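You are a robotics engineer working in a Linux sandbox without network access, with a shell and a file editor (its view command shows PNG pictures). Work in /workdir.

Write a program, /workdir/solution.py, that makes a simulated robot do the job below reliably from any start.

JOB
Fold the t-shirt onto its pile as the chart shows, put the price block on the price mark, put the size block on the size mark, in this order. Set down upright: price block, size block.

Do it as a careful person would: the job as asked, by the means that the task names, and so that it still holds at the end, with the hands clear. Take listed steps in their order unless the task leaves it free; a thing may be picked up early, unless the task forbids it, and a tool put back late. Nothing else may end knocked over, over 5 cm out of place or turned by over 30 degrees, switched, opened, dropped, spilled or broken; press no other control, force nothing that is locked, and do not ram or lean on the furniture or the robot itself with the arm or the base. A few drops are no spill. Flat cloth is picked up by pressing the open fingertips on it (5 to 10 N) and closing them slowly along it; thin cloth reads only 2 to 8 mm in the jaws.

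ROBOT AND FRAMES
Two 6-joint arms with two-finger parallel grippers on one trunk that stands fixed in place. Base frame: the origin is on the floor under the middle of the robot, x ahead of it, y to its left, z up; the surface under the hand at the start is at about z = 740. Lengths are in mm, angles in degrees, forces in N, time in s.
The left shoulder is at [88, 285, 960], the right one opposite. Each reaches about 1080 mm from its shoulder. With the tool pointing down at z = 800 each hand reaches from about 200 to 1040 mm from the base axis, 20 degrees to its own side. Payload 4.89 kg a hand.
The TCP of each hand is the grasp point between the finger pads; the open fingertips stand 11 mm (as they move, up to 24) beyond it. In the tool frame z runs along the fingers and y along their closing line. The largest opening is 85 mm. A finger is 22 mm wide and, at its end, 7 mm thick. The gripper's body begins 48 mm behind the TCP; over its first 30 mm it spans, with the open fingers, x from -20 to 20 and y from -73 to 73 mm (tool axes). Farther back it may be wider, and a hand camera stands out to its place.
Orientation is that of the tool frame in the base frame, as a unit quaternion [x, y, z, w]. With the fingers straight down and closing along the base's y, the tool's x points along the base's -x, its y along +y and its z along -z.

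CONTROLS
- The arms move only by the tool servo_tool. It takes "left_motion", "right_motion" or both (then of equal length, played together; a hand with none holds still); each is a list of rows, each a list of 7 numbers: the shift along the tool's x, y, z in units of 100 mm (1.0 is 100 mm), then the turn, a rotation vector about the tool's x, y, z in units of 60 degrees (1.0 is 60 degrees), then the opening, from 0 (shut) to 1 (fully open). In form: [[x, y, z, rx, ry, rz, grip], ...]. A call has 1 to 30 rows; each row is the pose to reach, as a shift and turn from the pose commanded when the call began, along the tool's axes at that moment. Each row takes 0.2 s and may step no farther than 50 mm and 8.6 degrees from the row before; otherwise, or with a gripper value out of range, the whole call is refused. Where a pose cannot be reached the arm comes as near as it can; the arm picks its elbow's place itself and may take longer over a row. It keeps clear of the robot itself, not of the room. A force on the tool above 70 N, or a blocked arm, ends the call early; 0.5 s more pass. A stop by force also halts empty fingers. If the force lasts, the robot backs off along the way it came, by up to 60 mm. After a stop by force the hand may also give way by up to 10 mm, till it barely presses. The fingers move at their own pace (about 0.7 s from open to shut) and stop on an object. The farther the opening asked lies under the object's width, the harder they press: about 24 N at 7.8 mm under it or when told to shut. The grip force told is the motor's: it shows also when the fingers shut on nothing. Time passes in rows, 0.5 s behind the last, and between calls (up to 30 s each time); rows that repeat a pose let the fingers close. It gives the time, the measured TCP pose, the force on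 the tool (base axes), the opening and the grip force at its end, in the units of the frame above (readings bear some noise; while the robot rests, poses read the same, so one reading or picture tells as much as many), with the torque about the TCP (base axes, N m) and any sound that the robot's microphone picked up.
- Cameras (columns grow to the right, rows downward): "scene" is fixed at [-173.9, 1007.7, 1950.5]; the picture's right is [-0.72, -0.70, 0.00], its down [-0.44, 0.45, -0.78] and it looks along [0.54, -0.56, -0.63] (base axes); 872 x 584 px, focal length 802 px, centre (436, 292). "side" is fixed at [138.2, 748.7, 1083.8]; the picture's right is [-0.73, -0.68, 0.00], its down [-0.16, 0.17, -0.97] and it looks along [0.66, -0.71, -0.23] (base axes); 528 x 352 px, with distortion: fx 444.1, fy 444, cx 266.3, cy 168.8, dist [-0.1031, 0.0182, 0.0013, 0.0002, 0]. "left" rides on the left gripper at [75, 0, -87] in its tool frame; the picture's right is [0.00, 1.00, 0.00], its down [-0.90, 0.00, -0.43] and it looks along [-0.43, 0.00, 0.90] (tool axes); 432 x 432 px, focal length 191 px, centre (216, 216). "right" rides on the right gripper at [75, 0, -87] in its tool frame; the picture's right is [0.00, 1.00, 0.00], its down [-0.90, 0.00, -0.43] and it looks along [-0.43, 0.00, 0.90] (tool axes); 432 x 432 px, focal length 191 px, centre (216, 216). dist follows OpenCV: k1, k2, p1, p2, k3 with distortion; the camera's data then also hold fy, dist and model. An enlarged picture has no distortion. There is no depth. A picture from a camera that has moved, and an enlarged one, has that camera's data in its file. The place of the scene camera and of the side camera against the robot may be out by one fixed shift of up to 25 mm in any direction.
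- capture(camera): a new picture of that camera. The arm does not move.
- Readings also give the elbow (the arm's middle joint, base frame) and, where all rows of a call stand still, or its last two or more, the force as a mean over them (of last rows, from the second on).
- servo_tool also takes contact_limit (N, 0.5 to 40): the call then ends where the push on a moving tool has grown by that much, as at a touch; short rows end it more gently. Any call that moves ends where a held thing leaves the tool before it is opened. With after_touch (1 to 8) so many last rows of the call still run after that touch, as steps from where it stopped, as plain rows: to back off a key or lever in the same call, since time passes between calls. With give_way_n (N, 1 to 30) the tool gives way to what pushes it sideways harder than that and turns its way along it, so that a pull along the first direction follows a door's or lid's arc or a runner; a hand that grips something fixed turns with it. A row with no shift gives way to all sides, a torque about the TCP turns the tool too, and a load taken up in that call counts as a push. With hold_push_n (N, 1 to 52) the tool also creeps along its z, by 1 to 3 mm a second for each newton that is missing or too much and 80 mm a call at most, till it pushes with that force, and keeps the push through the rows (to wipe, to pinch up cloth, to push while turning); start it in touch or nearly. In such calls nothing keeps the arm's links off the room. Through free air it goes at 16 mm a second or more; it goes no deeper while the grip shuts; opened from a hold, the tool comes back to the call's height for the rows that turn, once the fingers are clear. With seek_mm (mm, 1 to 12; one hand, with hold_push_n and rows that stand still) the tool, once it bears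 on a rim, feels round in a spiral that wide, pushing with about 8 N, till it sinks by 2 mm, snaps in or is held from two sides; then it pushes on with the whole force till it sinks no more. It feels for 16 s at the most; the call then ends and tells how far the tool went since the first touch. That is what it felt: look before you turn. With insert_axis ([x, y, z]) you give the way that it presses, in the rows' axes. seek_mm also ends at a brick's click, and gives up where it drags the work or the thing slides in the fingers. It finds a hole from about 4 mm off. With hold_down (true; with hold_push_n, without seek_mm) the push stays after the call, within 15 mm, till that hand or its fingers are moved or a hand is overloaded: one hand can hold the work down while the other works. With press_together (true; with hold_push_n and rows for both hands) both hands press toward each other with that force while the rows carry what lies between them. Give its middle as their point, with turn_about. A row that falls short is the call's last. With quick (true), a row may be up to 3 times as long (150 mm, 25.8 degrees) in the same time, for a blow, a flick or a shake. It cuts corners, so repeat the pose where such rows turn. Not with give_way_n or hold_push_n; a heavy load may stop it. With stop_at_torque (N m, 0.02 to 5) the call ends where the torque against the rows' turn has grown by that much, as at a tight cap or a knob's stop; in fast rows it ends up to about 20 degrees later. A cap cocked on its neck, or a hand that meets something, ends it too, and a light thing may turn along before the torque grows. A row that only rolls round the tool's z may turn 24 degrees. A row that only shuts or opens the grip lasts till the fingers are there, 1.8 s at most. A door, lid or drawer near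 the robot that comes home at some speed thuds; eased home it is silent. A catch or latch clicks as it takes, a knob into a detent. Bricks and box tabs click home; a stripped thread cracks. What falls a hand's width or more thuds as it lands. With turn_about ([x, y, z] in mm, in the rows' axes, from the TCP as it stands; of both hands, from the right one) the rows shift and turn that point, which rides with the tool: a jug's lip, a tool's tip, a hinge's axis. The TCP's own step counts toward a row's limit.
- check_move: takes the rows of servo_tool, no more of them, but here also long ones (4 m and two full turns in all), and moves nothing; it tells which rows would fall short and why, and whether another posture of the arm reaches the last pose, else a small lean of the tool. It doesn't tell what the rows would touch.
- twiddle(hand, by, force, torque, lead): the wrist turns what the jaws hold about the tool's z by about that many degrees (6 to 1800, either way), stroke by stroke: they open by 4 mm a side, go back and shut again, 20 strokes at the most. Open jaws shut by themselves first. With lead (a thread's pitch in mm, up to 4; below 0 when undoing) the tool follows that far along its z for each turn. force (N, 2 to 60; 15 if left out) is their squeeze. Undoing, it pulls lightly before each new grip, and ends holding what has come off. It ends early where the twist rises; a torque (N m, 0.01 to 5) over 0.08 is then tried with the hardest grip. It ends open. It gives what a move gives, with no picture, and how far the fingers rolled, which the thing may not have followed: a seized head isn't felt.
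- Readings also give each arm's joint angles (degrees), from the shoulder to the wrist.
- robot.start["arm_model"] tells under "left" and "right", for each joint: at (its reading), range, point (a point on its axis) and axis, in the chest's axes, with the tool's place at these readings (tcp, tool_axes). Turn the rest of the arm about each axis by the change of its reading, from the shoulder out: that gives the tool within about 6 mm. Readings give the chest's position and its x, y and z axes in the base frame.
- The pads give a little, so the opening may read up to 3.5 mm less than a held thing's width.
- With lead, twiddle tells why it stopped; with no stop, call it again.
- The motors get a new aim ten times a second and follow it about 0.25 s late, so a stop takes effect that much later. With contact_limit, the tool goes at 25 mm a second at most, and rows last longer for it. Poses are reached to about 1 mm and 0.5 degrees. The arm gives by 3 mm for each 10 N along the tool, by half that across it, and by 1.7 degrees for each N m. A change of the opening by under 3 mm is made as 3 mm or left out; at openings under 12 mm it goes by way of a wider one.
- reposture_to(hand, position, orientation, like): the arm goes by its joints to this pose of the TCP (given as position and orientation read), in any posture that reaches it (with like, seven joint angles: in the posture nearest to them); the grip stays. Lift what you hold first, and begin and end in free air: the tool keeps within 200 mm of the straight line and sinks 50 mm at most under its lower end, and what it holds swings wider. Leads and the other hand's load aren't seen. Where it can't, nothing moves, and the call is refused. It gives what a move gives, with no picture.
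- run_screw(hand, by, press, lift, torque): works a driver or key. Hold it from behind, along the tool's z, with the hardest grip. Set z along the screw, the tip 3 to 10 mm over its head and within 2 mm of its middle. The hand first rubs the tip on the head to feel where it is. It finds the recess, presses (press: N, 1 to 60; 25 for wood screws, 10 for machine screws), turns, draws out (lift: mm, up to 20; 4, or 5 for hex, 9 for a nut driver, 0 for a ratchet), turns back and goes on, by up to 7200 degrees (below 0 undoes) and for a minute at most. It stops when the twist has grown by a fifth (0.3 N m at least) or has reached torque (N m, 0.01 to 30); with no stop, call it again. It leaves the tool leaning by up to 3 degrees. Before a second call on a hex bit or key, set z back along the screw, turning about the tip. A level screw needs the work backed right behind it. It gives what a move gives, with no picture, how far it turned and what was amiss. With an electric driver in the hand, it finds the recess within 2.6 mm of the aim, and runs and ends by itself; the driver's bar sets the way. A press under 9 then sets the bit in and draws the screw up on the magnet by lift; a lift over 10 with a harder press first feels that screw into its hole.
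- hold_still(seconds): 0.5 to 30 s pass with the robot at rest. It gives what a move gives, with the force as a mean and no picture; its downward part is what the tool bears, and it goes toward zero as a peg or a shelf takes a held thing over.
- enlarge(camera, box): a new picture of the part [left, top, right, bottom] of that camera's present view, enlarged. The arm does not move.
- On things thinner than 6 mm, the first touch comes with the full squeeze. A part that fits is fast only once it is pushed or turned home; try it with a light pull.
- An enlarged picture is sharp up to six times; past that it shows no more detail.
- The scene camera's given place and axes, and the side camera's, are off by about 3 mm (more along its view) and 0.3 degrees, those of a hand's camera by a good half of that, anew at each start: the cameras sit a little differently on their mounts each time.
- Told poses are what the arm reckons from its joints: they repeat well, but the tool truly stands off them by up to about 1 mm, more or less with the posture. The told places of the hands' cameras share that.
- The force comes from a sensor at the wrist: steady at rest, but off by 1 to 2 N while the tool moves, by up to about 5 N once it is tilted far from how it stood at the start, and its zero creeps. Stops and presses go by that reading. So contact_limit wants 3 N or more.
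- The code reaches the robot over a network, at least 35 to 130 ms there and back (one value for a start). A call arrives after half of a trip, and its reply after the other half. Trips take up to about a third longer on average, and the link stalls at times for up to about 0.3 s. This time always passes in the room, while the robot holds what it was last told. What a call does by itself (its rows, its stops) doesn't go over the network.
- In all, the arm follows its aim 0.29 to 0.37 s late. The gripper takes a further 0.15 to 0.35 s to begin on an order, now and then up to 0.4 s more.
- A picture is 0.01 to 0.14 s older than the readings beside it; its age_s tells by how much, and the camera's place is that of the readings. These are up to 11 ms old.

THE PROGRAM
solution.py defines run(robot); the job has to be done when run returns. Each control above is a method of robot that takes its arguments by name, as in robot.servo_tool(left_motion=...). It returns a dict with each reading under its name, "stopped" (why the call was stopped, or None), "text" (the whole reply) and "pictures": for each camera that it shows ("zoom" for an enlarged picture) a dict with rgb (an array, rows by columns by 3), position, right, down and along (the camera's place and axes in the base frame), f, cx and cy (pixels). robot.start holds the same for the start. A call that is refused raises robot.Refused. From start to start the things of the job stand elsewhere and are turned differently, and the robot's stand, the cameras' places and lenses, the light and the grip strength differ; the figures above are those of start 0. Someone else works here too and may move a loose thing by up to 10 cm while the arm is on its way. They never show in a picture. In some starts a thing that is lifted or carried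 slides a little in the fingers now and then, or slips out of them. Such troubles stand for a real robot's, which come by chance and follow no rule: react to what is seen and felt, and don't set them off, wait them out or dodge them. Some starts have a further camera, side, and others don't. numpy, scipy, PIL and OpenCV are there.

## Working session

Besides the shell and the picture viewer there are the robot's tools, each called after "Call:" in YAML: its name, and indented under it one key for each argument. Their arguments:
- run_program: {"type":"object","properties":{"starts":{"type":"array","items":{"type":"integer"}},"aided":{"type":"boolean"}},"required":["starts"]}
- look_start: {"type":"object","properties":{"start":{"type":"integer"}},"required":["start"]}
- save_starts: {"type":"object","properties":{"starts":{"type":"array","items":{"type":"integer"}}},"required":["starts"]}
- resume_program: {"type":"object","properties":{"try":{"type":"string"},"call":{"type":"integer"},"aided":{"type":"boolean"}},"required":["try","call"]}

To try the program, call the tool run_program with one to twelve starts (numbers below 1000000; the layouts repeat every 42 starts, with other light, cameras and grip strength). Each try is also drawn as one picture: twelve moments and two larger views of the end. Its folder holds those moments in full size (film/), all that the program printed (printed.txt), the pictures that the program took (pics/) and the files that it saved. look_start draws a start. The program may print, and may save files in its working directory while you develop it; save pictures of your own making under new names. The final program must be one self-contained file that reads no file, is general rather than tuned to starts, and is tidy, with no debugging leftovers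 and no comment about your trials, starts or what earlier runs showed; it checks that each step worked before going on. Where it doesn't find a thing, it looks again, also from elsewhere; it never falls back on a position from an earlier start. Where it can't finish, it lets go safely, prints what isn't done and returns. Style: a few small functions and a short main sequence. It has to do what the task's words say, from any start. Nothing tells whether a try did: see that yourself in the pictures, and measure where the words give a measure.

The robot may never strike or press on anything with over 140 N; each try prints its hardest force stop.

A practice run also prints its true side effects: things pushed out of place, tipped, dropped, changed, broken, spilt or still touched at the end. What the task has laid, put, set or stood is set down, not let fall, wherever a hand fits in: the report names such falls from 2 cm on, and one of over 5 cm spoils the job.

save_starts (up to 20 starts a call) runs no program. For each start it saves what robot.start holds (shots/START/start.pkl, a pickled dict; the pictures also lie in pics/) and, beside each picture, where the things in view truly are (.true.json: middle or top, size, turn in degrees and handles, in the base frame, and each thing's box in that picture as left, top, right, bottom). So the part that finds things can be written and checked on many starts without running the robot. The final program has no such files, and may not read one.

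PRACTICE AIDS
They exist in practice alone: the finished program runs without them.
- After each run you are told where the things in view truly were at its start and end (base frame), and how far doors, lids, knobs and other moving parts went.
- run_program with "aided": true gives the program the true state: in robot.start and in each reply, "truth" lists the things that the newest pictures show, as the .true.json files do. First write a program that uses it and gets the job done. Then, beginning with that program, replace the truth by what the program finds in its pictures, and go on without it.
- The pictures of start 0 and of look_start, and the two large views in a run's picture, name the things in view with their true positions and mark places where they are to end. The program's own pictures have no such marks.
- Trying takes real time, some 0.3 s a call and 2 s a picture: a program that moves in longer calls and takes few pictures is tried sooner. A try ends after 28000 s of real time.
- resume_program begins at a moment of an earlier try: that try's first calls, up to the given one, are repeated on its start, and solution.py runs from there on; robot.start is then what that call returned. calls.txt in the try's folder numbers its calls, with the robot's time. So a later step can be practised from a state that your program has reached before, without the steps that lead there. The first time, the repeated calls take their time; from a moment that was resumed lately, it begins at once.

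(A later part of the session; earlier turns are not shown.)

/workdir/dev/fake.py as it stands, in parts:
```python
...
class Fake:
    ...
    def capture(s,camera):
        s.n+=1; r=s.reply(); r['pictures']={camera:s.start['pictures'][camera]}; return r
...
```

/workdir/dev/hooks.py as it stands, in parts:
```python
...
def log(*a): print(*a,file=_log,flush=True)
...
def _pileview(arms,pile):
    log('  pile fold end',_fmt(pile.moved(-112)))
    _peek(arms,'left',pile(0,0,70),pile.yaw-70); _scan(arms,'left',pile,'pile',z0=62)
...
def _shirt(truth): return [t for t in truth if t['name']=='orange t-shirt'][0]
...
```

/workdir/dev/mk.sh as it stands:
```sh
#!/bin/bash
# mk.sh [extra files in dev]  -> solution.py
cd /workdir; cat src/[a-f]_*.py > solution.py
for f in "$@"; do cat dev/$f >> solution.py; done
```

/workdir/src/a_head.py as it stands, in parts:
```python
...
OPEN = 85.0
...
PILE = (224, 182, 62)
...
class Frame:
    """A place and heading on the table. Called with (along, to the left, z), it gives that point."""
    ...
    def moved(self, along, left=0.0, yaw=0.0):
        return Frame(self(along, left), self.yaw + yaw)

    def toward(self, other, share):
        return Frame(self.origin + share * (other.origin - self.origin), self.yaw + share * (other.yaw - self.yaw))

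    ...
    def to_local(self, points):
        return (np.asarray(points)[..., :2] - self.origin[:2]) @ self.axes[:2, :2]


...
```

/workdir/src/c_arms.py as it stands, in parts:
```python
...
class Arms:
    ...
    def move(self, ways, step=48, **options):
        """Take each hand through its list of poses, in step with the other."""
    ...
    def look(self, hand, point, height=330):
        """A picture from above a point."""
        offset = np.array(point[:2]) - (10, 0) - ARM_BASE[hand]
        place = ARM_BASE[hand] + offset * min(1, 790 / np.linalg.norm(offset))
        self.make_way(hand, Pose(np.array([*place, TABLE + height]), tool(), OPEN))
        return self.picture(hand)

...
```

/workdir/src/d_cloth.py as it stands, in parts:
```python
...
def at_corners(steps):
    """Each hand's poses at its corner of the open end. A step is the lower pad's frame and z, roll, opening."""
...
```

```bash
cd /workdir; cat src/e_blocks.py src/f_main.py; cat dev/hooks.py dev/x13.py dev/x6.py; cat dev/summ.sh
```

```text
# ---------------------------------------------------------------- handling blocks

def hand_points(pose):
    """Points on the outside of the fingers, the gripper's body and its camera."""
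    half, tip = pose.opening / 2, finger_length(pose.opening)
    levels = [(11, half + 7, tip), (11, half + 14, tip - 20), (16, half + 26, -25), (20, half + 32, -48)]
    points = [(x * dx, y * dy, z) for dx, dy, z in levels for x in (-1, 0, 1) for y in (-1, 1)]
    points += [(x, y, -48) for x in (-20, 20) for y in (-25, 0, 25)]
    points += [(x, y, -65) for x in (55, 100) for y in (-22, 22)]
    return pose.position + np.array(points) @ pose.rotation.T


def block_points(block, z=0.0):
    return np.array([block(*point, z) for point in rectangle(*BLOCK[:2], step=13)])


def clearance(points, obstacles):
    """The least distance from the points to the obstacles, which are given as (frame, size)."""
    gaps = [np.column_stack([abs(frame.to_local(points)) - np.divide(size[:2], 2), points[:, 2] - TABLE - size[2]])
            for frame, size in obstacles]
    return min((np.linalg.norm(gap.clip(0), axis=1) + gap.max(axis=1).clip(None, 0)).min() for gap in gaps)


def grasp(block, grip, z=0.0, gap=-OPEN):
    """The pose round a block, with a gap at each pad. grip: the tool's turn against the block, and its tilt."""
    width = BLOCK[0] if grip[0] % 180 else BLOCK[1]
    rotation = tool(block.yaw + grip[0], grip[1])
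    position = block(0, 0, z + 14) - rotation[:, 2] * finger_length(width)
    return Pose(position, rotation, np.clip(width + 2 * gap, 0, OPEN))


def plan_grasp(block, mark, pile, obstacles):
    """The grip, and the place as near the mark's centre as there is room for."""
    def lack(points, room):
        return 4 * max(0, room - clearance(points, obstacles))

    def pick_cost(grip):
        pose = grasp(block, grip, gap=11)
        reach = np.linalg.norm((pose.position - 242 * pose.rotation[:, 2])[:2] - ARM_BASE["left"])
        yaw = abs(wrapped(block.yaw + grip[0]))
        return lack(hand_points(pose), 10) + 4 * max(0, reach - 880) + 4 * max(0, yaw - 140) + yaw / 30 + grip[1] / 4

    def place_cost(place):
        points = block_points(place)
        beyond = max(0, (abs(mark.to_local(points)) - np.divide(MARK, 2)).max())
        askew = abs(wrapped(2 * place.yaw - 180)) / 20
        return lack(points, 0) + np.linalg.norm(place.origin - mark.origin) + beyond / 2 + askew

    def hand_cost(grip, place):
        yaw = place.yaw + grip[0]
        return (lack(hand_points(grasp(place, grip, gap=5)), 4) + 4 * max(0, abs(yaw) - 115)
                + abs(yaw - wrapped(block.yaw + grip[0])) / 60)

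    grips = {(across, tilt): pick_cost((across, tilt)) for across in (0, 90, 180, 270) for tilt in (10, 20, 30)}
    places = [Frame(mark(ahead, left), yaw) for yaw in (0, 90, pile.yaw, pile.yaw + 90)
              for ahead in range(-28, 9, 2) for left in range(-24, 25, 3)]
    options = [(grip, Frame(place.origin, wrapped(place.yaw + flip + grip[0]) - grip[0]))
               for place in sorted(places, key=place_cost)[:100] for flip in (0, 180)
               for grip in grips if grips[grip] < min(grips.values()) + 25]
    return min(options, key=lambda option: grips[option[0]] + place_cost(option[1]) + hand_cost(*option))


def plan_route(block, place, grip, obstacles, mark):
    """Poses that carry the block to just over its place: low, round the pile and back from the table's edge."""
    def room(frame, z):
        return clearance(np.vstack([block_points(frame, z), hand_points(grasp(frame, grip, z, 0))]), obstacles)

    def height(frame):
        near_ends = [room(end, low) - 1 + np.linalg.norm(frame.origin - end.origin) / 20 for end in (start, place)]
        if room(frame, low) > min(8, *near_ends):
            return low
        return BLOCK[2] + 10 if room(frame, BLOCK[2] + 10) > 7 else PILE[2] + 50

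    def route(stops):
        frames = [a.toward(b, t) for a, b in zip(stops, stops[1:])
                  for t in np.linspace(0, 1, 2 + int(np.linalg.norm(b.origin - a.origin) / 15))]
        return list(zip(frames, ndimage.maximum_filter1d([height(frame) for frame in frames], 3)))

    def risk(steps):
        return sum(z ** 2 + 5 * max(0, mark.origin[0] - 20 - frame.origin[0]) ** 2 for frame, z in steps)

    start, low = Frame(block.origin, wrapped(block.yaw + grip[0]) - grip[0]), CARRY_HEIGHT
    square = 90 * round(place.yaw / 90)
    detours = [[Frame((mark.origin[0] - back, y), square) for y in (block.origin[1] + aside, place.origin[1] + last)]
               for back in (0, 15, 30, 42) for aside in (0, 50) for last in (0, 30)]
    steps = min((route([start, *detour, place]) for detour in [[]] + detours), key=risk)
    return [grasp(frame, grip, z) for frame, z in [(start, low), *steps, (place, low)]]


def pick_up(arms, name, mark, block, grip):
    """Take the block in the left hand, after a last look from just above it; gives where it stood."""
    arms.approach({"left": [grasp(block, grip, 130, OPEN), grasp(block, grip, 90, OPEN)]})
    seen = find_block(arms.picture("left"), name, mark) or block
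    if np.linalg.norm(seen.origin - block.origin) > 10 or abs(wrapped(2 * (seen.yaw - block.yaw))) > 24:
        raise Mishap("the block is no longer where it was")
    block = Frame(seen.origin, block.yaw + wrapped(2 * (seen.yaw - block.yaw)) / 2)
    arms.approach({"left": [grasp(block, grip, z, 11) for z in (90, 60, 35)]})
    arms.move({"left": [grasp(block, grip, 0, 11)]}, step=5, contact_limit=6)
    if arms.reading["stopped"]:
        raise Mishap("the fingers came down on something")
    arms.shift(["left"], 0, opening=0)
    if arms.grip_width("left") < 20:
        raise Mishap("the fingers closed beside the block")
    return block


def put_down(arms, route):
    """Carry the block along the route, lower it till it stands, and draw the hand up."""
    arms.move({"left": route}, step=30)
    arms.shift(["left"], -(CARRY_HEIGHT + 2) * UP, step=2, contact_limit=12)
    arms.shift(["left"], 0, opening=arms.grip_width("left") + 11)
    arms.shift(["left"], 120 * UP)


def set_block(arms, name, marks, pile, places):
    """See to it that a block stands on its mark. places holds where each block was last set down."""
    def finder(picture):
        if name in places and stands_at(picture, name, places[name]):
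            return places[name], []
        block = find_block(picture, name, marks[name])
        others = [find_block(picture, other, marks[other]) or places.get(other) for other in marks if other != name]
        return None if block is None else (block, [(other, BLOCK) for other in others if other])

    near = places.get(name, marks["price"].moved(140, 100)).origin
    for _ in range(TRIES):
        block, others = arms.find(f"the {name} block", finder, "left", near, 300)
        if block is places.get(name):
            return
        obstacles = [(pile, (*PILE[:2], PILE[2] + 40))] + others
        grip, places[name] = plan_grasp(block, marks[name], pile, obstacles)
        near = block.origin
        with recovering(arms):
            block = pick_up(arms, name, marks[name], block, grip)
            near = places[name].origin
            put_down(arms, plan_route(block, places[name], grip, obstacles, marks[name]))
    raise Unfinished(f"the {name} block would not stay on its mark")


# ---------------------------------------------------------------- the job

def survey(arms):
    """The table's near edge, the marks and the pile."""
    def finder(picture):
        marks, pile = {name: find_mark(picture, name) for name in COLOUR}, find_pile(picture)
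        return (table_edge(picture), marks, pile) if pile and all(marks.values()) else None

    return arms.find("the pile with its marks", finder, "left", (770, 150), 350)


def run(robot):
    arms, places = Arms(robot), {}
    to_do = ["t-shirt", "price block", "size block"]
    try:
        edge, marks, pile = survey(arms)
        pile = fold_shirt(arms, edge, pile)
        to_do.remove("t-shirt")
        for name in ("price", "size"):
            set_block(arms, name, marks, pile, places)
            to_do.remove(f"{name} block")
        to_do.append("price block")
        set_block(arms, "price", marks, pile, places)
    except (Unfinished, robot.Refused) as trouble:
        print(f"Not done: {', '.join(to_do)} ({trouble})")
        arms.let_go()


# ================= development hooks
import time as _time, sys as _sys
np.set_printoptions(precision=1,suppress=True,linewidth=200)
_log=open('log.txt','w'); _N=[0]; _A=[None]; _T0=_time.time()
def log(*a): print(*a,file=_log,flush=True)
def _who():
    f=_sys._getframe(2); n=[]
    while f and len(n)<3:
        if f.f_code.co_name[0] not in '_<' and f.f_code.co_name not in('move','play','shift','call'): n.append(f.f_code.co_name)
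        f=f.f_back
    return '<'.join(n[:2])
def _fmt(v):
    if isinstance(v,Frame): return f'F({v.origin[0]:.0f},{v.origin[1]:.0f},{v.yaw:.1f})'
    if isinstance(v,(tuple,list)): return '('+' '.join(_fmt(x) for x in v)+')'
    if isinstance(v,np.ndarray): return str(v) if v.size<8 else '..'
    if isinstance(v,dict): return '{}'
    if isinstance(v,float): return f'{v:.1f}'
    return str(v)
class _Robot:
    def __init__(s,r): s.r=r; s.start=r.start; s.Refused=r.Refused; s.truth=None
    def __getattr__(s,k):
        def call(**kw):
            r=getattr(s.r,k)(**kw); _N[0]+=1
            if r.get('truth'):
                s.truth=r['truth']
                for t in s.truth:
                    if t['name']=='orange t-shirt' and (k=='capture' or kw.get('camera')=='side'): log('   truth',t['top_z'],np.array(t['own_corners']).astype(int).tolist(),t['neck'])
            if k!='servo_tool': log(f'[{_N[0]}] {k} {kw.get("camera","")}')
            return r
        return call
_play=Arms.play
def _play2(s,paths,options):
    try: _play(s,paths,options)
    finally:
        r=s.reading
        log(f"[{_N[0]}] {_who()} t={r['clock']:.0f}",*[f"| {h[0]} {np.array(r[h+'_position']).round().astype(int)} e{np.array(r[h+'_position'])-p[-1].position} F{np.array(r[h+'_contact_force'])} w{r[h+'_grip_width']} f{r[h+'_finger_force']}" for h,p in paths.items()],r['stopped'] or '')
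Arms.play=_play2
def _logged(n):
    f=globals()[n]
    def g(*a,**k):
        r=f(*a,**k); log('  >',n,_fmt(r)); return r
    globals()[n]=g
for _n in 'find_shirt find_band find_pile find_mark find_block table_edge stands_at collar_end plan_grasp'.split(): _logged(_n)
def _zoom(arms,hand,k=125,row=168): arms.robot.enlarge(camera=hand,box=[216-k,row-k,216+k,row+k])
def _after(n,fn):
    f=globals()[n]
    def g(arms,*a,**k):
        r=f(arms,*a,**k); fn(arms,r); return r
    globals()[n]=g
def _peek(arms,h,P,yaw,dist=320,tilt=42):
    R=tool(yaw,tilt); ax=turn(R[:,1],8)@R@np.array([-.43,0,.9])
    arms.move({h:[Pose(np.array(P)-dist*ax-R@np.array([75,0,-87.]),R,OPEN)]}); _zoom(arms,h,85,185)
def _pileview(arms,pile):
    log('  pile fold end',_fmt(pile.moved(-112)))
    _peek(arms,'left',pile(0,0,70),pile.yaw-70); _scan(arms,'left',pile,'pile',z0=62)
_after('see_fold',lambda arms,r:(_zoom(arms,'right',140,155),log('  reach',[round(v) for s in(1,-1) for v in side_reach(*r,s).values()])))
def _sb(arms,r):
    if r[1]>300 and abs(r[0].yaw+90)<8: _zoom(arms,'right',125)
    if r[1]<300 and _sys._getframe(2).f_code.co_name!='fold_hem': _zoom(arms,'right',80)
_after('see_band',_sb)
_cs=check_square
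def check_square(arms,pile):
    try: _cs(arms,pile)
    finally: _pileview(arms,pile)
_run=run
def run(robot):
    try: _run(_Robot(robot))
    finally: log('wall',round(_time.time()-_T0))
import pickle as _pk
def _scan(arms,hand,fr,name,half=(135,115),z0=0):
    "three close pictures for a stereo height map"
    pics=[]; C=fr(0,0,z0+15); H=300 if half[0]<150 else 330
    for dx,dy in((0,-75),(-70,0),(0,75)):
        R=tool(0,0); cam=C+[dx-60,dy,H+60]; arms.make_way(hand,Pose(cam-R@[75,0,-87.],R,OPEN))
        d=np.array([fr(a*half[0],s*half[1],z0+15) for a in(-1,1) for s in(-1,1)])-cam
        zz=d@(R@[-.43,0,.9]); px=np.column_stack([216+191*(d@R[:,1])/zz,216+191*(d@(R@[-.9,0,-.43]))/zz]).clip(0,432)
        pics.append(arms.robot.enlarge(camera=hand,box=[int(v) for v in(*px.min(0),*px.max(0))])['pictures']['zoom'])
    _pk.dump(dict(pics=pics,origin=fr.origin,yaw=fr.yaw,half=half,z0=z0),open(f'scan_{_N[0]:03d}_{name}.pkl','wb'))
_START={(866, -223): 0, (849, -193): 1, (867, -300): 2, (835, -262): 3, (897, -301): 4, (856, -284): 5, (840, -281): 6, (850, -287): 7, (850, -299): 8, (848, -278): 9, (841, -305): 10, (892, -188): 11, (840, -269): 12, (846, -416): 13, (819, -201): 14, (889, -279): 15, (899, -292): 16, (850, -286): 17, (849, -340): 18, (900, -289): 19, (844, -319): 20, (867, -327): 21, (850, -316): 22, (845, -290): 23, (846, -288): 24, (837, -364): 25}
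def _shirt(truth): return [t for t in truth if t['name']=='orange t-shirt'][0]
def _no(robot):
    c=_shirt(robot.start['truth'])['centre']; return _START.get((round(c[0]),round(c[1])))
def _band(arms,guess,length,z):
    r=see_band(arms,guess,length,z); t=_shirt(arms.robot.truth)
    log('  BAND',_fmt(r),'top',t['top_z']-740,'corners',np.column_stack([r[0].to_local(t['own_corners']),np.array(t['own_corners'])[:,2]-740]).round().astype(int).tolist(),'neck',r[0].to_local(t['neck']).round()); return r
import json as _json, os as _os
def _shot(arms,P,size=190,cams=('scene','side')):
    for c in cams:
        if c not in _CAM:
            try: _CAM[c]=arms.robot.capture(camera=c)['pictures'][c]
            except Exception: _CAM[c]=None
        p=_CAM[c]
        if p is None: continue
        d=np.array(P)-p['position']; z=d@p['along']; u=p['cx']+p['f']*(d@p['right'])/z; v=p['cy']+p['f']*(d@p['down'])/z; k=p['f']*size/z
        H,W=p['rgb'].shape[:2]
        arms.robot.enlarge(camera=c,box=[int(max(0,u-k)),int(max(0,v-k)),int(min(W,u+k)),int(min(H,v+k))])
_CAM={}; _RUN=''
def _mid(arms): return (arms.pose['left'].position+arms.pose['right'].position)/2
_lay=lay_on_pile
def _pt(arms):
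    arms.robot.capture(camera='left'); return {round(t['centre'][2]/21):(np.array(t['centre'][:2]),t['yaw']) for t in arms.robot.truth if t['name'].startswith('folded')}
def lay_on_pile(arms,start,hang,pile):
    def carry(steps,**o): arms.move(at_corners(steps),**o)
    rng=np.random.default_rng(int(hang*1000))
    lifted, fold, high = start.moved(hang - 60), pile.moved(-PILE[0] / 2), PILE[2] + hang + 25
    before, end, z_end = -50, hang - 42, PILE[2] + 28
    shares = np.linspace(0, 1, 11)[1:]
    carry([(start.toward(lifted, t * t), 9 + (hang + 11) * t, 61 - 11 * t) for t in shares])
    carry([(lifted.toward(fold.moved(before), t), min(high, hang + 20 + 400 * t), 50) for t in (*shares, 1, 1)], step=25)
    last=_pt(arms)
    def note(tag):
        now=_pt(arms); d={k:(round(float(np.linalg.norm(now[k][0]-last[k][0]))),now[k][1]-last[k][1]) for k in now if k in last}; last.update(now)
        t=_shirt(arms.robot.truth); c=np.array(t['corners']); L=np.column_stack([f.to_local(c),c[:,2]-740]).round().astype(int); L=L[np.argsort(L[:,0])[:2]]
        log('  CYC',tag,max(v[0] for v in d.values()),d,L[np.argsort(L[:,1])].tolist(),f.to_local(t['centre']).round())
    for i in range(30):
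        top=last[max(last)]; f=Frame(top[0],top[1]+90).moved(-112+rng.normal()*2,rng.normal()*3,rng.normal())
        dz=(0,9,-12)[i%3]
        steps=[(f.moved(before + (end - before) * np.sin(t * np.pi / 2)), z_end + (hang - 63+dz) * np.cos(t * np.pi / 2), 50 - 5 * t) for t in np.linspace(0, 1, 15)]
        carry(steps[:8]); note(f'{i} {dz} edge'); carry(steps[8:]); note(f'{i} {dz} down')
        carry([(f.moved(end-20),z_end+70,47),(f.moved(end-70),high-20,50),(f.moved(0),high,50),(f.moved(before),high,50),(f.moved(before),high,50),(f.moved(before),high,50)],step=30)
    carry([(f.moved(before + (end - before) * np.sin(t * np.pi / 2)), z_end + (hang - 63) * np.cos(t * np.pi / 2), 50 - 5 * t) for t in np.linspace(0, 1, 15)])
    opened = [(f.moved(end), z_end, 45, opening) for opening in (20, 40, 60, OPEN, OPEN, OPEN)]
    away = [(f.moved(end + ahead), z_end + z, 45, OPEN) for ahead, z in ((12, 6), (20, 30), (0, 90))]
    arms.move(at_corners(opened + away))
def check_square(arms,pile): arms.look('left',pile(60),360); _pileview(arms,pile)
_move=Arms.move
def _move2(s,ways,step=48,**o):
    names=[_sys._getframe(i).f_code.co_name for i in(1,2)]
    _move(s,ways,step,**o)
    if names[0]=='scoop_up' and len(ways['left'])==1:
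        _zoom(s,'left',110,230); _zoom(s,'right',110,230)
Arms.move=_move2
for d in runs/$1_start*; do echo ${d##*start} $(grep -E "reach|find_band|lay_on_pile.*w[0-9]\.[0-9] |let_go" $d/log.txt | sed 's/.*carry.* w\([0-9.]*\) .* w\([0-9.]*\) .*/w\1,\2/; s/> find_band//; s/.*let_go.*/LETGO/; s/\.[0-9] /\ /g; s/(F(/(/' | uniq | head -14); done
```

```bash
cd /workdir/dev; cat > x14.py <<'EOF'
_lay=lay_on_pile
def _pt(arms):
    arms.robot.capture(camera='left'); return {round(t['centre'][2]/21):(np.array(t['centre'][:2]),t['yaw']) for t in arms.robot.truth if t['name'].startswith('folded')}
def lay_on_pile(arms,start,hang,pile):
    def carry(steps,**o): arms.move(at_corners(steps),**o)
    rng=np.random.default_rng(int(hang*1000))
    lifted, fold, high = start.moved(hang - 60), pile.moved(-PILE[0] / 2), PILE[2] + hang + 25
    before, end, z_end = -10, hang - 42, PILE[2] + 28
    Z0=PILE[2]+hang-13
    shares = np.linspace(0, 1, 11)[1:]
    carry([(start.toward(lifted, t * t), 9 + (hang + 11) * t, 61 - 11 * t) for t in shares])
    carry([(lifted.toward(fold.moved(before), t), min(high, hang + 20 + 400 * t), 50) for t in (*shares, 1, 1)], step=25)
    last=_pt(arms)
    def note(tag):
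        now=_pt(arms); d={k:(round(float(np.linalg.norm(now[k][0]-last[k][0]))),now[k][1]-last[k][1]) for k in now if k in last}; last.update(now)
        t=_shirt(arms.robot.truth); c=np.array(t['corners']); L=np.column_stack([f.to_local(c),c[:,2]-740]).round().astype(int); L=L[np.argsort(L[:,0])[:2]]
        log('  CYC',tag,max(v[0] for v in d.values()),d,L[np.argsort(L[:,1])].tolist(),f.to_local(t['centre']).round())
        return max(v[0] for v in d.values())>8
    def new(f,x0):
        return [(f.moved(x0),Z0+z,50) for z in (25,25,25,15,7,0,-5)]+[(f.moved(x0+(end-x0)*np.sin(u*np.pi/2)),z_end+(Z0-10-z_end)*np.cos(u*np.pi/2)*(1-0.25*u),50-5*u) for u in np.linspace(0,1,16)]
    for i in range(24):
        top=last[max(last)]; f=Frame(top[0],top[1]+90).moved(-112+rng.normal()*2,rng.normal()*3,rng.normal())
        x0=(-7,-15,1)[i%3]
        steps=new(f,x0)
        carry(steps[:8]); ev=note(f'{i} {x0} touch'); carry(steps[8:]); ev|=note(f'{i} {x0} down')
        carry([(f.moved(end-20),z_end+70,47),(f.moved(end-70),high-20,50),(f.moved(40),high+10,50),(f.moved(before),high,50),(f.moved(before),high,50),(f.moved(before),high,50)],step=30)
        ev|=note(f'{i} {x0} lift')
        if ev: break
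    top=last[max(last)]; f=Frame(top[0],top[1]+90).moved(-112)
    carry(new(f,-7))
    opened = [(f.moved(end), z_end, 45, opening) for opening in (20, 40, 60, OPEN, OPEN, OPEN)]
    away = [(f.moved(end + ahead), z_end + z, 45, OPEN) for ahead, z in ((12, 6), (20, 30), (0, 90))]
    arms.move(at_corners(opened + away))
def check_square(arms,pile): arms.look('left',pile(60),360); _pileview(arms,pile)
def set_block(*a): pass
EOF
./mk.sh hooks.py x14.py; ls ../runs | tail -20; grep -c CYC ../runs/042*/log.txt; grep CYC ../runs/042_start95/log.txt | head -8
```

```text
034_start59
034_start60
034_start62
034_start63
034_start64
035_start42
036_start42
037_start42
038_start42
039_start42
040_start42
041_start43
042_start101
042_start103
042_start105
042_start108
042_start84
042_start94
042_start95
042_start99
../runs/042_start101/log.txt:60
../runs/042_start103/log.txt:60
../runs/042_start105/log.txt:60
../runs/042_start108/log.txt:60
../runs/042_start84/log.txt:60
../runs/042_start94/log.txt:60
../runs/042_start95/log.txt:60
../runs/042_start99/log.txt:60
  CYC 0 0 edge 0 {38: (0, 0.0), 37: (0, 0.0), 36: (0, 0.0)} [[-20, -81, 58], [-17, 94, 74]] [58.  3.]
  CYC 0 0 down 0 {38: (0, 0.0), 37: (0, 0.0), 36: (0, 0.0)} [[-4, -80, 69], [11, 96, 76]] [96.  3.]
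  CYC 1 9 edge 0 {38: (0, 0.0), 37: (0, 0.0), 36: (0, 0.0)} [[-17, -82, 63], [-14, 93, 75]] [61.  3.]
  CYC 1 9 down 0 {38: (0, 0.0), 37: (0, 0.0), 36: (0, 0.0)} [[-2, -81, 68], [12, 95, 76]] [98.  2.]
  CYC 2 -12 edge 0 {38: (0, 0.0), 37: (0, 0.0), 36: (0, 0.0)} [[-26, -82, 55], [-24, 93, 68]] [54.  3.]
  CYC 2 -12 down 0 {38: (0, 0.0), 37: (0, 0.0), 36: (0, 0.0)} [[-8, -80, 71], [8, 96, 77]] [94.  3.]
  CYC 3 0 edge 0 {38: (0, 0.0), 37: (0, 0.0), 36: (0, 0.0)} [[-24, -82, 59], [-18, 95, 73]] [58.  4.]
  CYC 3 0 down 0 {38: (0, 0.0), 37: (0, 0.0), 36: (0, 0.0)} [[-5, -80, 70], [11, 98, 76]] [96.  4.]
```

Call:
run_program:
  starts: [84,94,95,99,101,103,105,108]
  aided: true

```text
start 84: the program ran to its end; ended at 406 s after 237 calls; force stops 0; side effects: none; picture: runs/043_start84/film.png
truly, at the start (base frame, mm): orange t-shirt middle [866.0, -223.0, 742.0], its own corners (two of the hem, then the upper outer ends) [[636.0, -393.0, 742.0], [633.0, -60.0, 742.0], [978.0, 30.0, 743.0], [984.0, -474.0, 743.0]], the middle of its top edge [1069.0, -221.0, 742.0], 100% lying open; price block middle [665.0, 371.0, 757.0], turned 94.0 degrees; price mark top [647.0, 240.0, 740.0], turned -90.0 degrees; size block middle [803.0, 378.0, 757.0], turned 112.0 degrees; size mark top [647.0, 145.0, 740.0], turned -90.0 degrees; folded orange t-shirt middle [790.0, 176.0, 792.0], turned -79.0 degrees; folded orange t-shirt middle [801.0, 182.0, 771.0], turned -78.0 degrees; folded orange t-shirt middle [795.0, 186.0, 750.0], turned -80.0 degrees
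truly, at the end (base frame, mm): orange t-shirt middle [775.0, 173.0, 813.0], its own corners (two of the hem, then the upper outer ends) [[884.0, 223.0, 815.0], [892.0, 164.0, 813.0], [752.0, 214.0, 815.0], [774.0, 126.0, 812.0]], the middle of its top edge [872.0, 200.0, 808.0], 28% lying open; price block middle [665.0, 371.0, 757.0], turned 94.0 degrees; price mark top [647.0, 240.0, 740.0], turned -90.0 degrees; size block middle [803.0, 378.0, 757.0], turned 112.0 degrees; size mark top [647.0, 145.0, 740.0], turned -90.0 degrees; folded orange t-shirt middle [790.0, 177.0, 792.0], turned -79.0 degrees; folded orange t-shirt middle [802.0, 182.0, 771.0], turned -78.0 degrees; folded orange t-shirt middle [795.0, 186.0, 750.0], turned -80.0 degrees; basket tray middle [545.0, -945.0, 978.0], turned 179.0 degrees

start 94: the program ran to its end; ended at 422 s after 237 calls; force stops 0; side effects: none; picture: runs/043_start94/film.png
truly, at the start (base frame, mm): orange t-shirt middle [841.0, -305.0, 742.0], its own corners (two of the hem, then the upper outer ends) [[622.0, -488.0, 742.0], [598.0, -156.0, 742.0], [937.0, -45.0, 743.0], [974.0, -548.0, 743.0]], the middle of its top edge [1043.0, -290.0, 742.0], 100% lying open; price block middle [643.0, 336.0, 757.0], turned 76.0 degrees; price mark top [647.0, 190.0, 740.0], turned -90.0 degrees; size block middle [837.0, 351.0, 757.0], turned 108.0 degrees; size mark top [647.0, 95.0, 740.0], turned -90.0 degrees; folded orange t-shirt middle [761.0, 161.0, 792.0], turned -93.0 degrees; folded orange t-shirt middle [772.0, 157.0, 771.0], turned -92.0 degrees; folded orange t-shirt middle [765.0, 160.0, 750.0], turned -95.0 degrees
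truly, at the end (base frame, mm): orange t-shirt middle [751.0, 164.0, 813.0], its own corners (two of the hem, then the upper outer ends) [[863.0, 183.0, 813.0], [852.0, 120.0, 812.0], [752.0, 207.0, 816.0], [742.0, 124.0, 811.0]], the middle of its top edge [858.0, 151.0, 809.0], 27% lying open; price block middle [643.0, 336.0, 757.0], turned 76.0 degrees; price mark top [647.0, 190.0, 740.0], turned -90.0 degrees; size block middle [837.0, 351.0, 757.0], turned 108.0 degrees; size mark top [647.0, 95.0, 740.0], turned -90.0 degrees; folded orange t-shirt middle [762.0, 161.0, 792.0], turned -94.0 degrees; folded orange t-shirt middle [772.0, 157.0, 771.0], turned -92.0 degrees; folded orange t-shirt middle [765.0, 160.0, 750.0], turned -95.0 degrees

start 95: the program ran to its end; ended at 404 s after 237 calls; force stops 0; side effects: none; picture: runs/043_start95/film.png
truly, at the start (base frame, mm): orange t-shirt middle [892.0, -188.0, 742.0], its own corners (two of the hem, then the upper outer ends) [[650.0, -338.0, 742.0], [672.0, -6.0, 742.0], [1024.0, 56.0, 743.0], [989.0, -447.0, 743.0]], the middle of its top edge [1094.0, -202.0, 742.0], 100% lying open; price block middle [897.0, 373.0, 757.0], turned -3.0 degrees; price mark top [697.0, 290.0, 740.0], turned -90.0 degrees; size block middle [724.0, 364.0, 757.0], turned 131.0 degrees; size mark top [697.0, 195.0, 740.0], turned -90.0 degrees; folded orange t-shirt middle [807.0, 197.0, 792.0], turned -83.0 degrees; folded orange t-shirt middle [819.0, 202.0, 771.0], turned -82.0 degrees; folded orange t-shirt middle [813.0, 205.0, 750.0], turned -84.0 degrees
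truly, at the end (base frame, mm): orange t-shirt middle [800.0, 203.0, 814.0], its own corners (two of the hem, then the upper outer ends) [[904.0, 219.0, 812.0], [913.0, 173.0, 820.0], [796.0, 239.0, 815.0], [808.0, 152.0, 812.0]], the middle of its top edge [903.0, 209.0, 814.0], 27% lying open; price block middle [897.0, 373.0, 757.0], turned -3.0 degrees; price mark top [697.0, 290.0, 740.0], turned -90.0 degrees; size block middle [724.0, 364.0, 757.0], turned 131.0 degrees; size mark top [697.0, 195.0, 740.0], turned -90.0 degrees; folded orange t-shirt middle [807.0, 197.0, 792.0], turned -83.0 degrees; folded orange t-shirt middle [819.0, 202.0, 771.0], turned -82.0 degrees; folded orange t-shirt middle [813.0, 205.0, 750.0], turned -84.0 degrees; basket tray middle [595.0, -895.0, 978.0], turned 179.0 degrees

start 99: the program ran to its end; ended at 422 s after 238 calls; force stops 0; side effects: none; picture: runs/043_start99/film.png
truly, at the start (base frame, mm): orange t-shirt middle [889.0, -279.0, 742.0], its own corners (two of the hem, then the upper outer ends) [[644.0, -425.0, 742.0], [672.0, -94.0, 742.0], [1025.0, -37.0, 743.0], [982.0, -540.0, 743.0]], the middle of its top edge [1091.0, -296.0, 742.0], 100% lying open; price block middle [724.0, 400.0, 757.0], turned 2.0 degrees; price mark top [697.0, 240.0, 740.0], turned -90.0 degrees; size block middle [914.0, 409.0, 757.0], turned 70.0 degrees; size mark top [697.0, 145.0, 740.0], turned -90.0 degrees; folded orange t-shirt middle [837.0, 165.0, 792.0], turned -75.0 degrees; folded orange t-shirt middle [848.0, 168.0, 771.0], turned -74.0 degrees; folded orange t-shirt middle [841.0, 174.0, 750.0], turned -77.0 degrees
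truly, at the end (base frame, mm): orange t-shirt middle [821.0, 163.0, 814.0], its own corners (two of the hem, then the upper outer ends) [[927.0, 214.0, 814.0], [923.0, 169.0, 811.0], [807.0, 192.0, 821.0], [826.0, 116.0, 813.0]], the middle of its top edge [921.0, 194.0, 809.0], 27% lying open; price block middle [724.0, 400.0, 757.0], turned 2.0 degrees; price mark top [697.0, 240.0, 740.0], turned -90.0 degrees; size block middle [914.0, 409.0, 757.0], turned 70.0 degrees; size mark top [697.0, 145.0, 740.0], turned -90.0 degrees; folded orange t-shirt middle [837.0, 166.0, 792.0], turned -76.0 degrees; folded orange t-shirt middle [848.0, 169.0, 771.0], turned -74.0 degrees; folded orange t-shirt middle [841.0, 174.0, 750.0], turned -77.0 degrees; basket tray middle [595.0, -945.0, 978.0], turned 179.0 degrees

start 101: the program ran to its end; ended at 410 s after 237 calls; force stops 0; side effects: none; picture: runs/043_start101/film.png
truly, at the start (base frame, mm): orange t-shirt middle [850.0, -286.0, 742.0], its own corners (two of the hem, then the upper outer ends) [[619.0, -454.0, 742.0], [618.0, -121.0, 742.0], [964.0, -34.0, 743.0], [966.0, -538.0, 743.0]], the middle of its top edge [1053.0, -286.0, 742.0], 100% lying open; price block middle [642.0, 363.0, 757.0], turned 136.0 degrees; price mark top [647.0, 190.0, 740.0], turned -90.0 degrees; size block middle [828.0, 333.0, 757.0], turned 49.0 degrees; size mark top [647.0, 95.0, 740.0], turned -90.0 degrees; folded orange t-shirt middle [766.0, 144.0, 792.0], turned -68.0 degrees; folded orange t-shirt middle [777.0, 143.0, 771.0], turned -67.0 degrees; folded orange t-shirt middle [769.0, 147.0, 750.0], turned -69.0 degrees
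truly, at the end (base frame, mm): orange t-shirt middle [748.0, 138.0, 814.0], its own corners (two of the hem, then the upper outer ends) [[847.0, 203.0, 815.0], [867.0, 140.0, 813.0], [727.0, 174.0, 816.0], [749.0, 93.0, 811.0]], the middle of its top edge [843.0, 182.0, 808.0], 28% lying open; price block middle [642.0, 363.0, 757.0], turned 136.0 degrees; price mark top [647.0, 190.0, 740.0], turned -90.0 degrees; size block middle [828.0, 333.0, 757.0], turned 49.0 degrees; size mark top [647.0, 95.0, 740.0], turned -90.0 degrees; folded orange t-shirt middle [767.0, 144.0, 792.0], turned -68.0 degrees; folded orange t-shirt middle [777.0, 143.0, 771.0], turned -67.0 degrees; folded orange t-shirt middle [769.0, 147.0, 750.0], turned -69.0 degrees

start 103: the program ran to its end; ended at 412 s after 237 calls; force stops 0; side effects: none; picture: runs/043_start103/film.png
truly, at the start (base frame, mm): orange t-shirt middle [900.0, -289.0, 742.0], its own corners (two of the hem, then the upper outer ends) [[660.0, -442.0, 742.0], [678.0, -110.0, 742.0], [1028.0, -43.0, 743.0], [1001.0, -547.0, 743.0]], the middle of its top edge [1102.0, -300.0, 742.0], 100% lying open; price block middle [778.0, 309.0, 757.0], turned 155.0 degrees; price mark top [697.0, 190.0, 740.0], turned -90.0 degrees; size block middle [945.0, 307.0, 757.0], turned 119.0 degrees; size mark top [697.0, 95.0, 740.0], turned -90.0 degrees; folded orange t-shirt middle [805.0, 109.0, 792.0], turned -90.0 degrees; folded orange t-shirt middle [818.0, 108.0, 771.0], turned -89.0 degrees; folded orange t-shirt middle [809.0, 112.0, 750.0], turned -91.0 degrees
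truly, at the end (base frame, mm): orange t-shirt middle [795.0, 107.0, 814.0], its own corners (two of the hem, then the upper outer ends) [[906.0, 120.0, 815.0], [888.0, 55.0, 818.0], [787.0, 144.0, 816.0], [786.0, 55.0, 812.0]], the middle of its top edge [898.0, 110.0, 812.0], 26% lying open; price block middle [778.0, 309.0, 757.0], turned 155.0 degrees; price mark top [697.0, 190.0, 740.0], turned -90.0 degrees; size block middle [945.0, 307.0, 757.0], turned 119.0 degrees; size mark top [697.0, 95.0, 740.0], turned -90.0 degrees; folded orange t-shirt middle [805.0, 109.0, 792.0], turned -90.0 degrees; folded orange t-shirt middle [818.0, 108.0, 771.0], turned -89.0 degrees; folded orange t-shirt middle [809.0, 112.0, 750.0], turned -91.0 degrees

start 105: the program ran to its end; ended at 418 s after 237 calls; force stops 0; side effects: none; picture: runs/043_start105/film.png
truly, at the start (base frame, mm): orange t-shirt middle [867.0, -327.0, 742.0], its own corners (two of the hem, then the upper outer ends) [[635.0, -494.0, 742.0], [635.0, -161.0, 742.0], [982.0, -75.0, 743.0], [982.0, -580.0, 743.0]], the middle of its top edge [1070.0, -327.0, 742.0], 100% lying open; price block middle [823.0, 294.0, 757.0], turned -172.0 degrees; price mark top [647.0, 190.0, 740.0], turned -90.0 degrees; size block middle [727.0, 322.0, 757.0], turned 132.0 degrees; size mark top [647.0, 95.0, 740.0], turned -90.0 degrees; folded orange t-shirt middle [763.0, 127.0, 792.0], turned -104.0 degrees; folded orange t-shirt middle [772.0, 117.0, 771.0], turned -103.0 degrees; folded orange t-shirt middle [767.0, 126.0, 750.0], turned -106.0 degrees
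truly, at the end (base frame, mm): orange t-shirt middle [745.0, 135.0, 814.0], its own corners (two of the hem, then the upper outer ends) [[865.0, 130.0, 813.0], [848.0, 66.0, 814.0], [739.0, 174.0, 816.0], [720.0, 106.0, 810.0]], the middle of its top edge [843.0, 119.0, 809.0], 29% lying open; price block middle [823.0, 294.0, 757.0], turned -172.0 degrees; price mark top [647.0, 190.0, 740.0], turned -90.0 degrees; size block middle [727.0, 322.0, 757.0], turned 132.0 degrees; size mark top [647.0, 95.0, 740.0], turned -90.0 degrees; folded orange t-shirt middle [763.0, 127.0, 792.0], turned -104.0 degrees; folded orange t-shirt middle [772.0, 117.0, 771.0], turned -103.0 degrees; folded orange t-shirt middle [767.0, 126.0, 750.0], turned -106.0 degrees

start 108: the program ran to its end; ended at 402 s after 238 calls; force stops 0; side effects: none; picture: runs/043_start108/film.png
truly, at the start (base frame, mm): orange t-shirt middle [846.0, -288.0, 742.0], its own corners (two of the hem, then the upper outer ends) [[623.0, -466.0, 742.0], [606.0, -133.0, 742.0], [948.0, -30.0, 743.0], [973.0, -534.0, 743.0]], the middle of its top edge [1049.0, -278.0, 742.0], 100% lying open; price block middle [645.0, 279.0, 757.0], turned -133.0 degrees; price mark top [647.0, 190.0, 740.0], turned -90.0 degrees; size block middle [840.0, 340.0, 757.0], turned -61.0 degrees; size mark top [647.0, 95.0, 740.0], turned -90.0 degrees
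truly, at the end (base frame, mm): orange t-shirt middle [835.0, 167.0, 814.0], its own corners (two of the hem, then the upper outer ends) [[941.0, 201.0, 816.0], [941.0, 137.0, 822.0], [830.0, 209.0, 817.0], [845.0, 121.0, 813.0]], the middle of its top edge [943.0, 169.0, 809.0], 27% lying open; price block middle [645.0, 279.0, 757.0], turned -133.0 degrees; price mark top [647.0, 190.0, 740.0], turned -90.0 degrees; size block middle [840.0, 340.0, 757.0], turned -61.0 degrees; size mark top [647.0, 95.0, 740.0], turned -90.0 degrees; folded orange t-shirt middle [852.0, 165.0, 792.0], turned -86.0 degrees; folded orange t-shirt middle [864.0, 168.0, 771.0], turned -84.0 degrees; folded orange t-shirt middle [858.0, 171.0, 750.0], turned -87.0 degrees
```

```bash
cd /workdir; cat > dev/cyc.py <<'EOF'
import re,glob,sys,numpy as np,collections
D=collections.defaultdict(list)
for f in sorted(glob.glob(sys.argv[1])):
    per=collections.defaultdict(list); mx=0
    for l in open(f):
        if 'CYC' not in l: continue
        w=l.split(); x0,ph,m=w[2],w[3],int(w[4]); mx=max(mx,m)
        c=eval(re.search(r'\[\[.*\]\]',l).group()); ce=[float(v) for v in l.rsplit('[',1)[1].rstrip(']\n').split()]
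        per[(x0,ph)].append([*c[0],*c[1],*ce])
    print(f,mx)
    for k in sorted(per):
        if k[1]!='lift': print('   ',k,np.mean(per[k],axis=0).round(),np.std(per[k],axis=0).round())
EOF
python3 dev/cyc.py 'runs/043*/log.txt'; python3 dev/cyc.py 'runs/042*/log.txt' | grep -E "'0', 'down|runs"
```

```text
runs/043_start101/log.txt 1
    ('-15', 'down') [ -7. -84.  78.   3.  94.  78.  86.   3.] [1. 1. 0. 0. 0. 1. 1. 0.]
    ('-15', 'touch') [-31. -88. 128. -24.  91.  63.  -6.   2.] [ 2.  2. 82.  1.  1.  5.  1.  0.]
    ('-7', 'down') [ -2. -87.  78.   5.  91.  76.  89.   2.] [3. 1. 1. 3. 1. 1. 2. 0.]
    ('-7', 'touch') [-20. -91. 212. -20.  87. 152.   5.   1.] [ 1.  2. 56.  5.  5. 85.  1.  0.]
    ('1', 'down') [  2. -87.  76.   8.  92.  82.  91.   2.] [1. 1. 5. 1. 1. 1. 1. 0.]
    ('1', 'touch') [-16. -88. 129.  -8.  94.  73.  13.   2.] [ 3.  3. 81.  4.  3.  5.  1.  0.]
runs/043_start103/log.txt 0
    ('-15', 'down') [ 10. -87.  82.  11.  92.  74.  94.  -2.] [2. 0. 7. 0. 1. 0. 2. 0.]
    ('-15', 'touch') [-36. -86. 235. -24.  86.  93.  -1.  -3.] [ 1.  0.  0.  4.  3. 54.  2.  0.]
    ('-7', 'down') [ 14. -88.  85.  15.  90.  72.  97.  -2.] [2. 1. 2. 3. 1. 2. 2. 0.]
    ('-7', 'touch') [-27. -86. 235. -17.  87.  93.   8.  -3.] [ 0.  0.  1.  2.  3. 54.  1.  1.]
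    ('1', 'down') [ 17. -89.  84.  17.  90.  70.  99.  -2.] [1. 0. 1. 2. 1. 1. 1. 0.]
    ('1', 'touch') [-20. -86. 235. -13.  87.  77.  16.  -3.] [1. 0. 0. 1. 1. 4. 1. 0.]
runs/043_start105/log.txt 0
    ('-15', 'down') [ -1. -90.  72.   1.  93.  78.  84.   2.] [2. 4. 4. 0. 2. 2. 1. 1.]
    ('-15', 'touch') [-32. -89. 234. -32.  87. 132.  -4.   1.] [ 0.  1.  0.  4.  7. 82.  2.  1.]
    ('-7', 'down') [  4. -90.  79.   5.  92.  80.  88.   2.] [3. 3. 4. 2. 1. 5. 3. 1.]
    ('-7', 'touch') [-23. -90. 213. -24.  84. 174.   6.   2.] [ 3.  2. 54.  6.  6. 82.  1.  1.]
    ('1', 'down') [  8. -90.  75.   8.  92.  80.  91.   2.] [4. 4. 4. 1. 1. 1. 1. 1.]
    ('1', 'touch') [-16. -88. 214. -12.  88. 118.  14.   2.] [ 1.  1. 51.  5.  5. 69.  1.  1.]
runs/043_start108/log.txt 0
    ('-15', 'down') [ -2. -88.  75.   2.  90.  80.  89.   2.] [1. 1. 1. 1. 0. 0. 1. 0.]
    ('-15', 'touch') [-38. -84. 236. -34.  84. 150.  -2.   2.] [ 1.  1.  0.  1.  1. 83.  0.  0.]
    ('-7', 'down') [  5. -90.  76.   4.  89.  78.  91.   2.] [8. 2. 5. 5. 1. 3. 4. 0.]
    ('-7', 'touch') [-30. -84. 235. -26.  84. 130.   6.   2.] [ 1.  0.  0.  2.  2. 79.  2.  1.]
    ('1', 'down') [ 10. -91.  73.   4.  88.  76.  93.   2.] [2. 1. 4. 1. 1. 1. 1. 1.]
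    ('1', 'touch') [-22. -84. 235. -21.  84.  70.  14.   2.] [0. 1. 0. 1. 1. 1. 1. 1.]
runs/043_start84/log.txt 1
    ('-15', 'down') [  4. -92.  73.   5.  86.  85.  89.   0.] [1. 1. 0. 2. 1. 7. 1. 1.]
    ('-15', 'touch') [-32. -90.  62. -32.  86. 234.  -3.   0.] [2. 1. 1. 0. 1. 0. 1. 1.]
    ('-7', 'down') [  8. -93.  71.   8.  86.  82.  91.   0.] [4. 0. 1. 2. 0. 5. 3. 0.]
    ('-7', 'touch') [-25. -89.  85. -24.  86. 234.   6.   0.] [ 1.  2. 55.  0.  0.  0.  0.  1.]
    ('1', 'down') [ 12. -92.  69.  12.  87.  80.  94.  -0.] [4. 0. 1. 3. 0. 3. 2. 1.]
    ('1', 'touch') [-20. -89.  73. -16.  86. 234.  14.   1.] [3. 1. 5. 0. 1. 0. 1. 0.]
runs/043_start94/log.txt 1
    ('-15', 'down') [  2. -93.  76.   8.  94.  79.  92.   0.] [2. 0. 1. 1. 3. 1. 1. 1.]
    ('-15', 'touch') [-36. -86. 236. -28.  89.  93.  -3.  -1.] [ 1.  1.  1.  2.  5. 54.  2.  1.]
    ('-7', 'down') [  7. -94.  75.   9.  93.  77.  94.  -0.] [5. 1. 2. 3. 3. 2. 3. 1.]
    ('-7', 'touch') [-29. -86. 236. -18.  89.  98.   7.  -0.] [ 1.  1.  1.  4.  5. 52.  2.  0.]
    ('1', 'down') [ 14. -95.  75.  13.  92.  72.  98.  -0.] [1. 1. 5. 3. 1. 1. 1. 1.]
    ('1', 'touch') [-20. -86. 236. -10.  90.  85.  18.  -0.] [1. 1. 1. 2. 3. 1. 1. 1.]
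runs/043_start95/log.txt 0
    ('-15', 'down') [  7. -83.  82.   9.  96.  82.  92.   4.] [1. 1. 6. 0. 1. 1. 1. 0.]
    ('-15', 'touch') [-30. -87. 236. -32.  91. 239.  -2.   4.] [0. 0. 0. 0. 0. 0. 1. 0.]
    ('-7', 'down') [ 10. -84.  83.  10.  96.  81.  95.   4.] [3. 1. 3. 1. 1. 0. 2. 0.]
    ('-7', 'touch') [-22. -88. 236. -24.  91. 239.   6.   4.] [1. 0. 0. 0. 0. 0. 0. 0.]
    ('1', 'down') [ 13. -84.  81.  12.  96.  79.  97.   4.] [1. 1. 2. 1. 1. 1. 1. 1.]
    ('1', 'touch') [-14. -88. 236. -16.  91. 239.  13.   4.] [0. 1. 0. 0. 0. 0. 0. 0.]
runs/043_start99/log.txt 1
    ('-15', 'down') [ -7. -83.  82.   7.  94.  66.  89.   3.] [1. 1. 2. 1. 1. 4. 1. 0.]
    ('-15', 'touch') [-33. -85.  89. -26.  92.  69.  -4.   2.] [ 2.  1. 57.  2.  0.  4.  1.  1.]
    ('-7', 'down') [ -2. -85.  79.   9.  93.  80.  92.   2.] [4. 1. 4. 1. 1. 7. 3. 1.]
    ('-7', 'touch') [-24. -86.  90. -18.  90.  92.   6.   2.] [ 3.  2. 56.  3.  3. 56.  2.  1.]
    ('1', 'down') [  2. -86.  76.  11.  92.  85.  94.   1.] [1. 0. 2. 0. 0. 0. 1. 0.]
    ('1', 'touch') [-18. -86.  69.  -9.  92.  72.  14.   2.] [1. 1. 0. 2. 1. 0. 0. 0.]
runs/042_start101/log.txt 59
    ('0', 'down') [ -8. -74.  74.   7. 104.  74.  91.   5.] [ 2.  3. 13.  1.  1.  4.  1.  1.]
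runs/042_start103/log.txt 56
    ('0', 'down') [ -2. -79.  69.   5.  98.  66.  92.   5.] [ 3.  3. 11.  1.  2.  4.  2.  2.]
runs/042_start105/log.txt 64
    ('0', 'down') [  1. -90.  76.  -2.  89.  73.  90.   1.] [ 4.  2. 15.  1.  1.  5.  2.  1.]
runs/042_start108/log.txt 59
    ('0', 'down') [  5. -99.  82.   1.  96.  69.  88.   1.] [3. 1. 1. 2. 4. 3. 2. 1.]
runs/042_start84/log.txt 59
    ('0', 'down') [ -0. -76.  80.   7. 101.  72.  88.   7.] [ 3.  1. 14.  1.  3.  3.  1.  1.]
runs/042_start94/log.txt 72
    ('0', 'down') [ -7. -79.  71.  15. 103.  81.  88.   4.] [ 6.  2. 16.  2.  6.  2.  2.  2.]
runs/042_start95/log.txt 57
    ('0', 'down') [ -7. -78.  70.   9.  99.  75.  94.   6.] [1. 1. 1. 1. 1. 1. 1. 1.]
runs/042_start99/log.txt 57
    ('0', 'down') [ -3. -81.  71.   6.  95.  77.  90.   6.] [ 6.  3. 15.  2.  3.  4.  2.  1.]
```

```bash
cd /workdir/dev; cat an1.py | head -60; python3 scan.py '../runs/043*/scan*'; ls ../runs/043_start84/pics | tail -8
```

```text
import glob,json,re,sys,cv2,numpy as np
g={}; exec(''.join(open(f'/workdir/src/{f}.py').read() for f in('a_head','b_vision')),g); globals().update({k:v for k,v in g.items() if k[0]!='_'})
def load(f):
    d=json.load(open(f[:-4]+'.json')); d=d.get('camera',d) if isinstance(d.get('camera'),dict) else d
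    p={k:(np.array(v) if isinstance(v,list) else v) for k,v in d.items()}; p['rgb']=cv2.imread(f)[...,::-1]; return p
def edges(o,fr):
    a,l=fr.to_local(o).T; L=a.max()
    fl=(a>a.min()+25)&(a<L-45); s=[np.polyfit(a[fl&h],l[fl&h],1) for h in(l>0,l<0)]
    e=(a<a.min()+25)&(abs(l)<70); f=np.polyfit(l[e],a[e],1)
    return np.degrees([s[0][0],s[1][0],-f[0]])+fr.yaw
if __name__=='__main__':
  tiles=[]
  for d in sorted(glob.glob(sys.argv[1])):
    log=open(d+'/log.txt').read(); m=re.findall(r'pile fold end F\(([-\d]+),([-\d]+),([-\d.]+)\)',log)
    if not m: continue
    fold=Frame([float(v) for v in m[0][:2]],float(m[0][2])); pile=fold.moved(112)
    b=re.findall(r'find_band \(F\(([-\d]+),([-\d]+),(-1[78][-\d.]+)\)',log)[-1]; par=Frame([float(v) for v in b[:2]],float(b[2]))
    R=sorted(glob.glob(d+'/pics/*_right.png'))[-1]; n=int(R.split('/')[-1][:3])
    e=edges(cloth_outline(plan_view(load(R),14),par(110)),par)+180
    Z=sorted(glob.glob(d+'/pics/*zoom.png'))[-4]; F=[f for f in sorted(glob.glob(d+'/pics/*_left.png')) if f<Z][-1]; p=load(F)
    plan=plan_view(p,82); mask=ndimage.binary_fill_holes(morph(coloured(plan,'orange'),cv2.MORPH_CLOSE,9)); o=min(patches(morph(mask,cv2.MORPH_OPEN,7),15000),key=lambda o:np.linalg.norm(middle(o)-pile.origin[:2]))
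    fr,sh=fit_shape(o,FOLDED,[pile]); inner=morph(mask,cv2.MORPH_ERODE,15)
    k=morph(inner&~coloured(plan,'orange'),cv2.MORPH_OPEN,7)&filled(pile.to_base(rectangle(170,130))); P=pile.to_local(np.argwhere(k)+PLAN_CORNER); c=P.mean(0); w,v=np.linalg.eigh(np.cov(P.T)); u=v[:,1]*np.sign(v[0,1])
    print(d.split('/')[-1][:3],d.split('start')[-1].ljust(2),'before: sides %.1f %.1f fold %.1f'%tuple(e),'| after: fit',pile.to_local(fr.origin).round(),'%.1f'%(fr.yaw-pile.yaw),'share %.2f'%sh,'edges',(edges(o,fold)-pile.yaw).round(1),'kite',c.round(),'%.1f'%np.degrees(np.arctan2(u[1],u[0])))
    A,S=np.meshgrid(np.arange(140,-140,-1.),np.arange(120,-120,-1.),indexing='ij'); B=pile.to_base(np.stack([A,S],-1))-PLAN_CORNER
    t=cv2.remap((np.clip(plan*.8,0,1)**.8*255).astype(np.uint8),B[...,1].astype(np.float32),B[...,0].astype(np.float32),1)[...,::-1].copy()
    for f_,col in((pile,(255,255,255)),(fr,(255,0,0))): cv2.polylines(t,[(np.array([140,120])-pile.to_local(f_.to_base(FOLDED)))[:,::-1].astype(np.int32)],True,col,1)
    cv2.putText(t,d.split('start')[-1],(3,14),0,.5,(0,0,255),2); tiles.append(t)
  while len(tiles)%5: tiles.append(tiles[0]*0)
  cv2.imwrite('t.png',np.vstack([np.hstack(tiles[i:i+5]) for i in range(0,len(tiles),5)]))
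043/101_237_pile z pct 5,25,50,75,95,99.5: [ 8. 16. 20. 28. 32. 34.]
043/103_237_pile z pct 5,25,50,75,95,99.5: [11. 18. 22. 28. 34. 35.]
043/105_237_pile z pct 5,25,50,75,95,99.5: [ 8. 17. 22. 28. 32. 34.]
043/108_238_pile z pct 5,25,50,75,95,99.5: [17. 23. 29. 34. 36. 42.]
043/84_237_pile z pct 5,25,50,75,95,99.5: [ 8. 12. 17. 23. 28. 30.]
043/94_237_pile z pct 5,25,50,75,95,99.5: [10. 16. 20. 26. 30. 30.]
043/95_237_pile z pct 5,25,50,75,95,99.5: [16. 22. 24. 30. 36. 38.]
043/99_238_pile z pct 5,25,50,75,95,99.5: [16. 22. 24. 32. 35. 36.]
269_zoom.json
269_zoom.png
271_zoom.json
271_zoom.png
273_zoom.json
273_zoom.png
275_zoom.json
275_zoom.png
```

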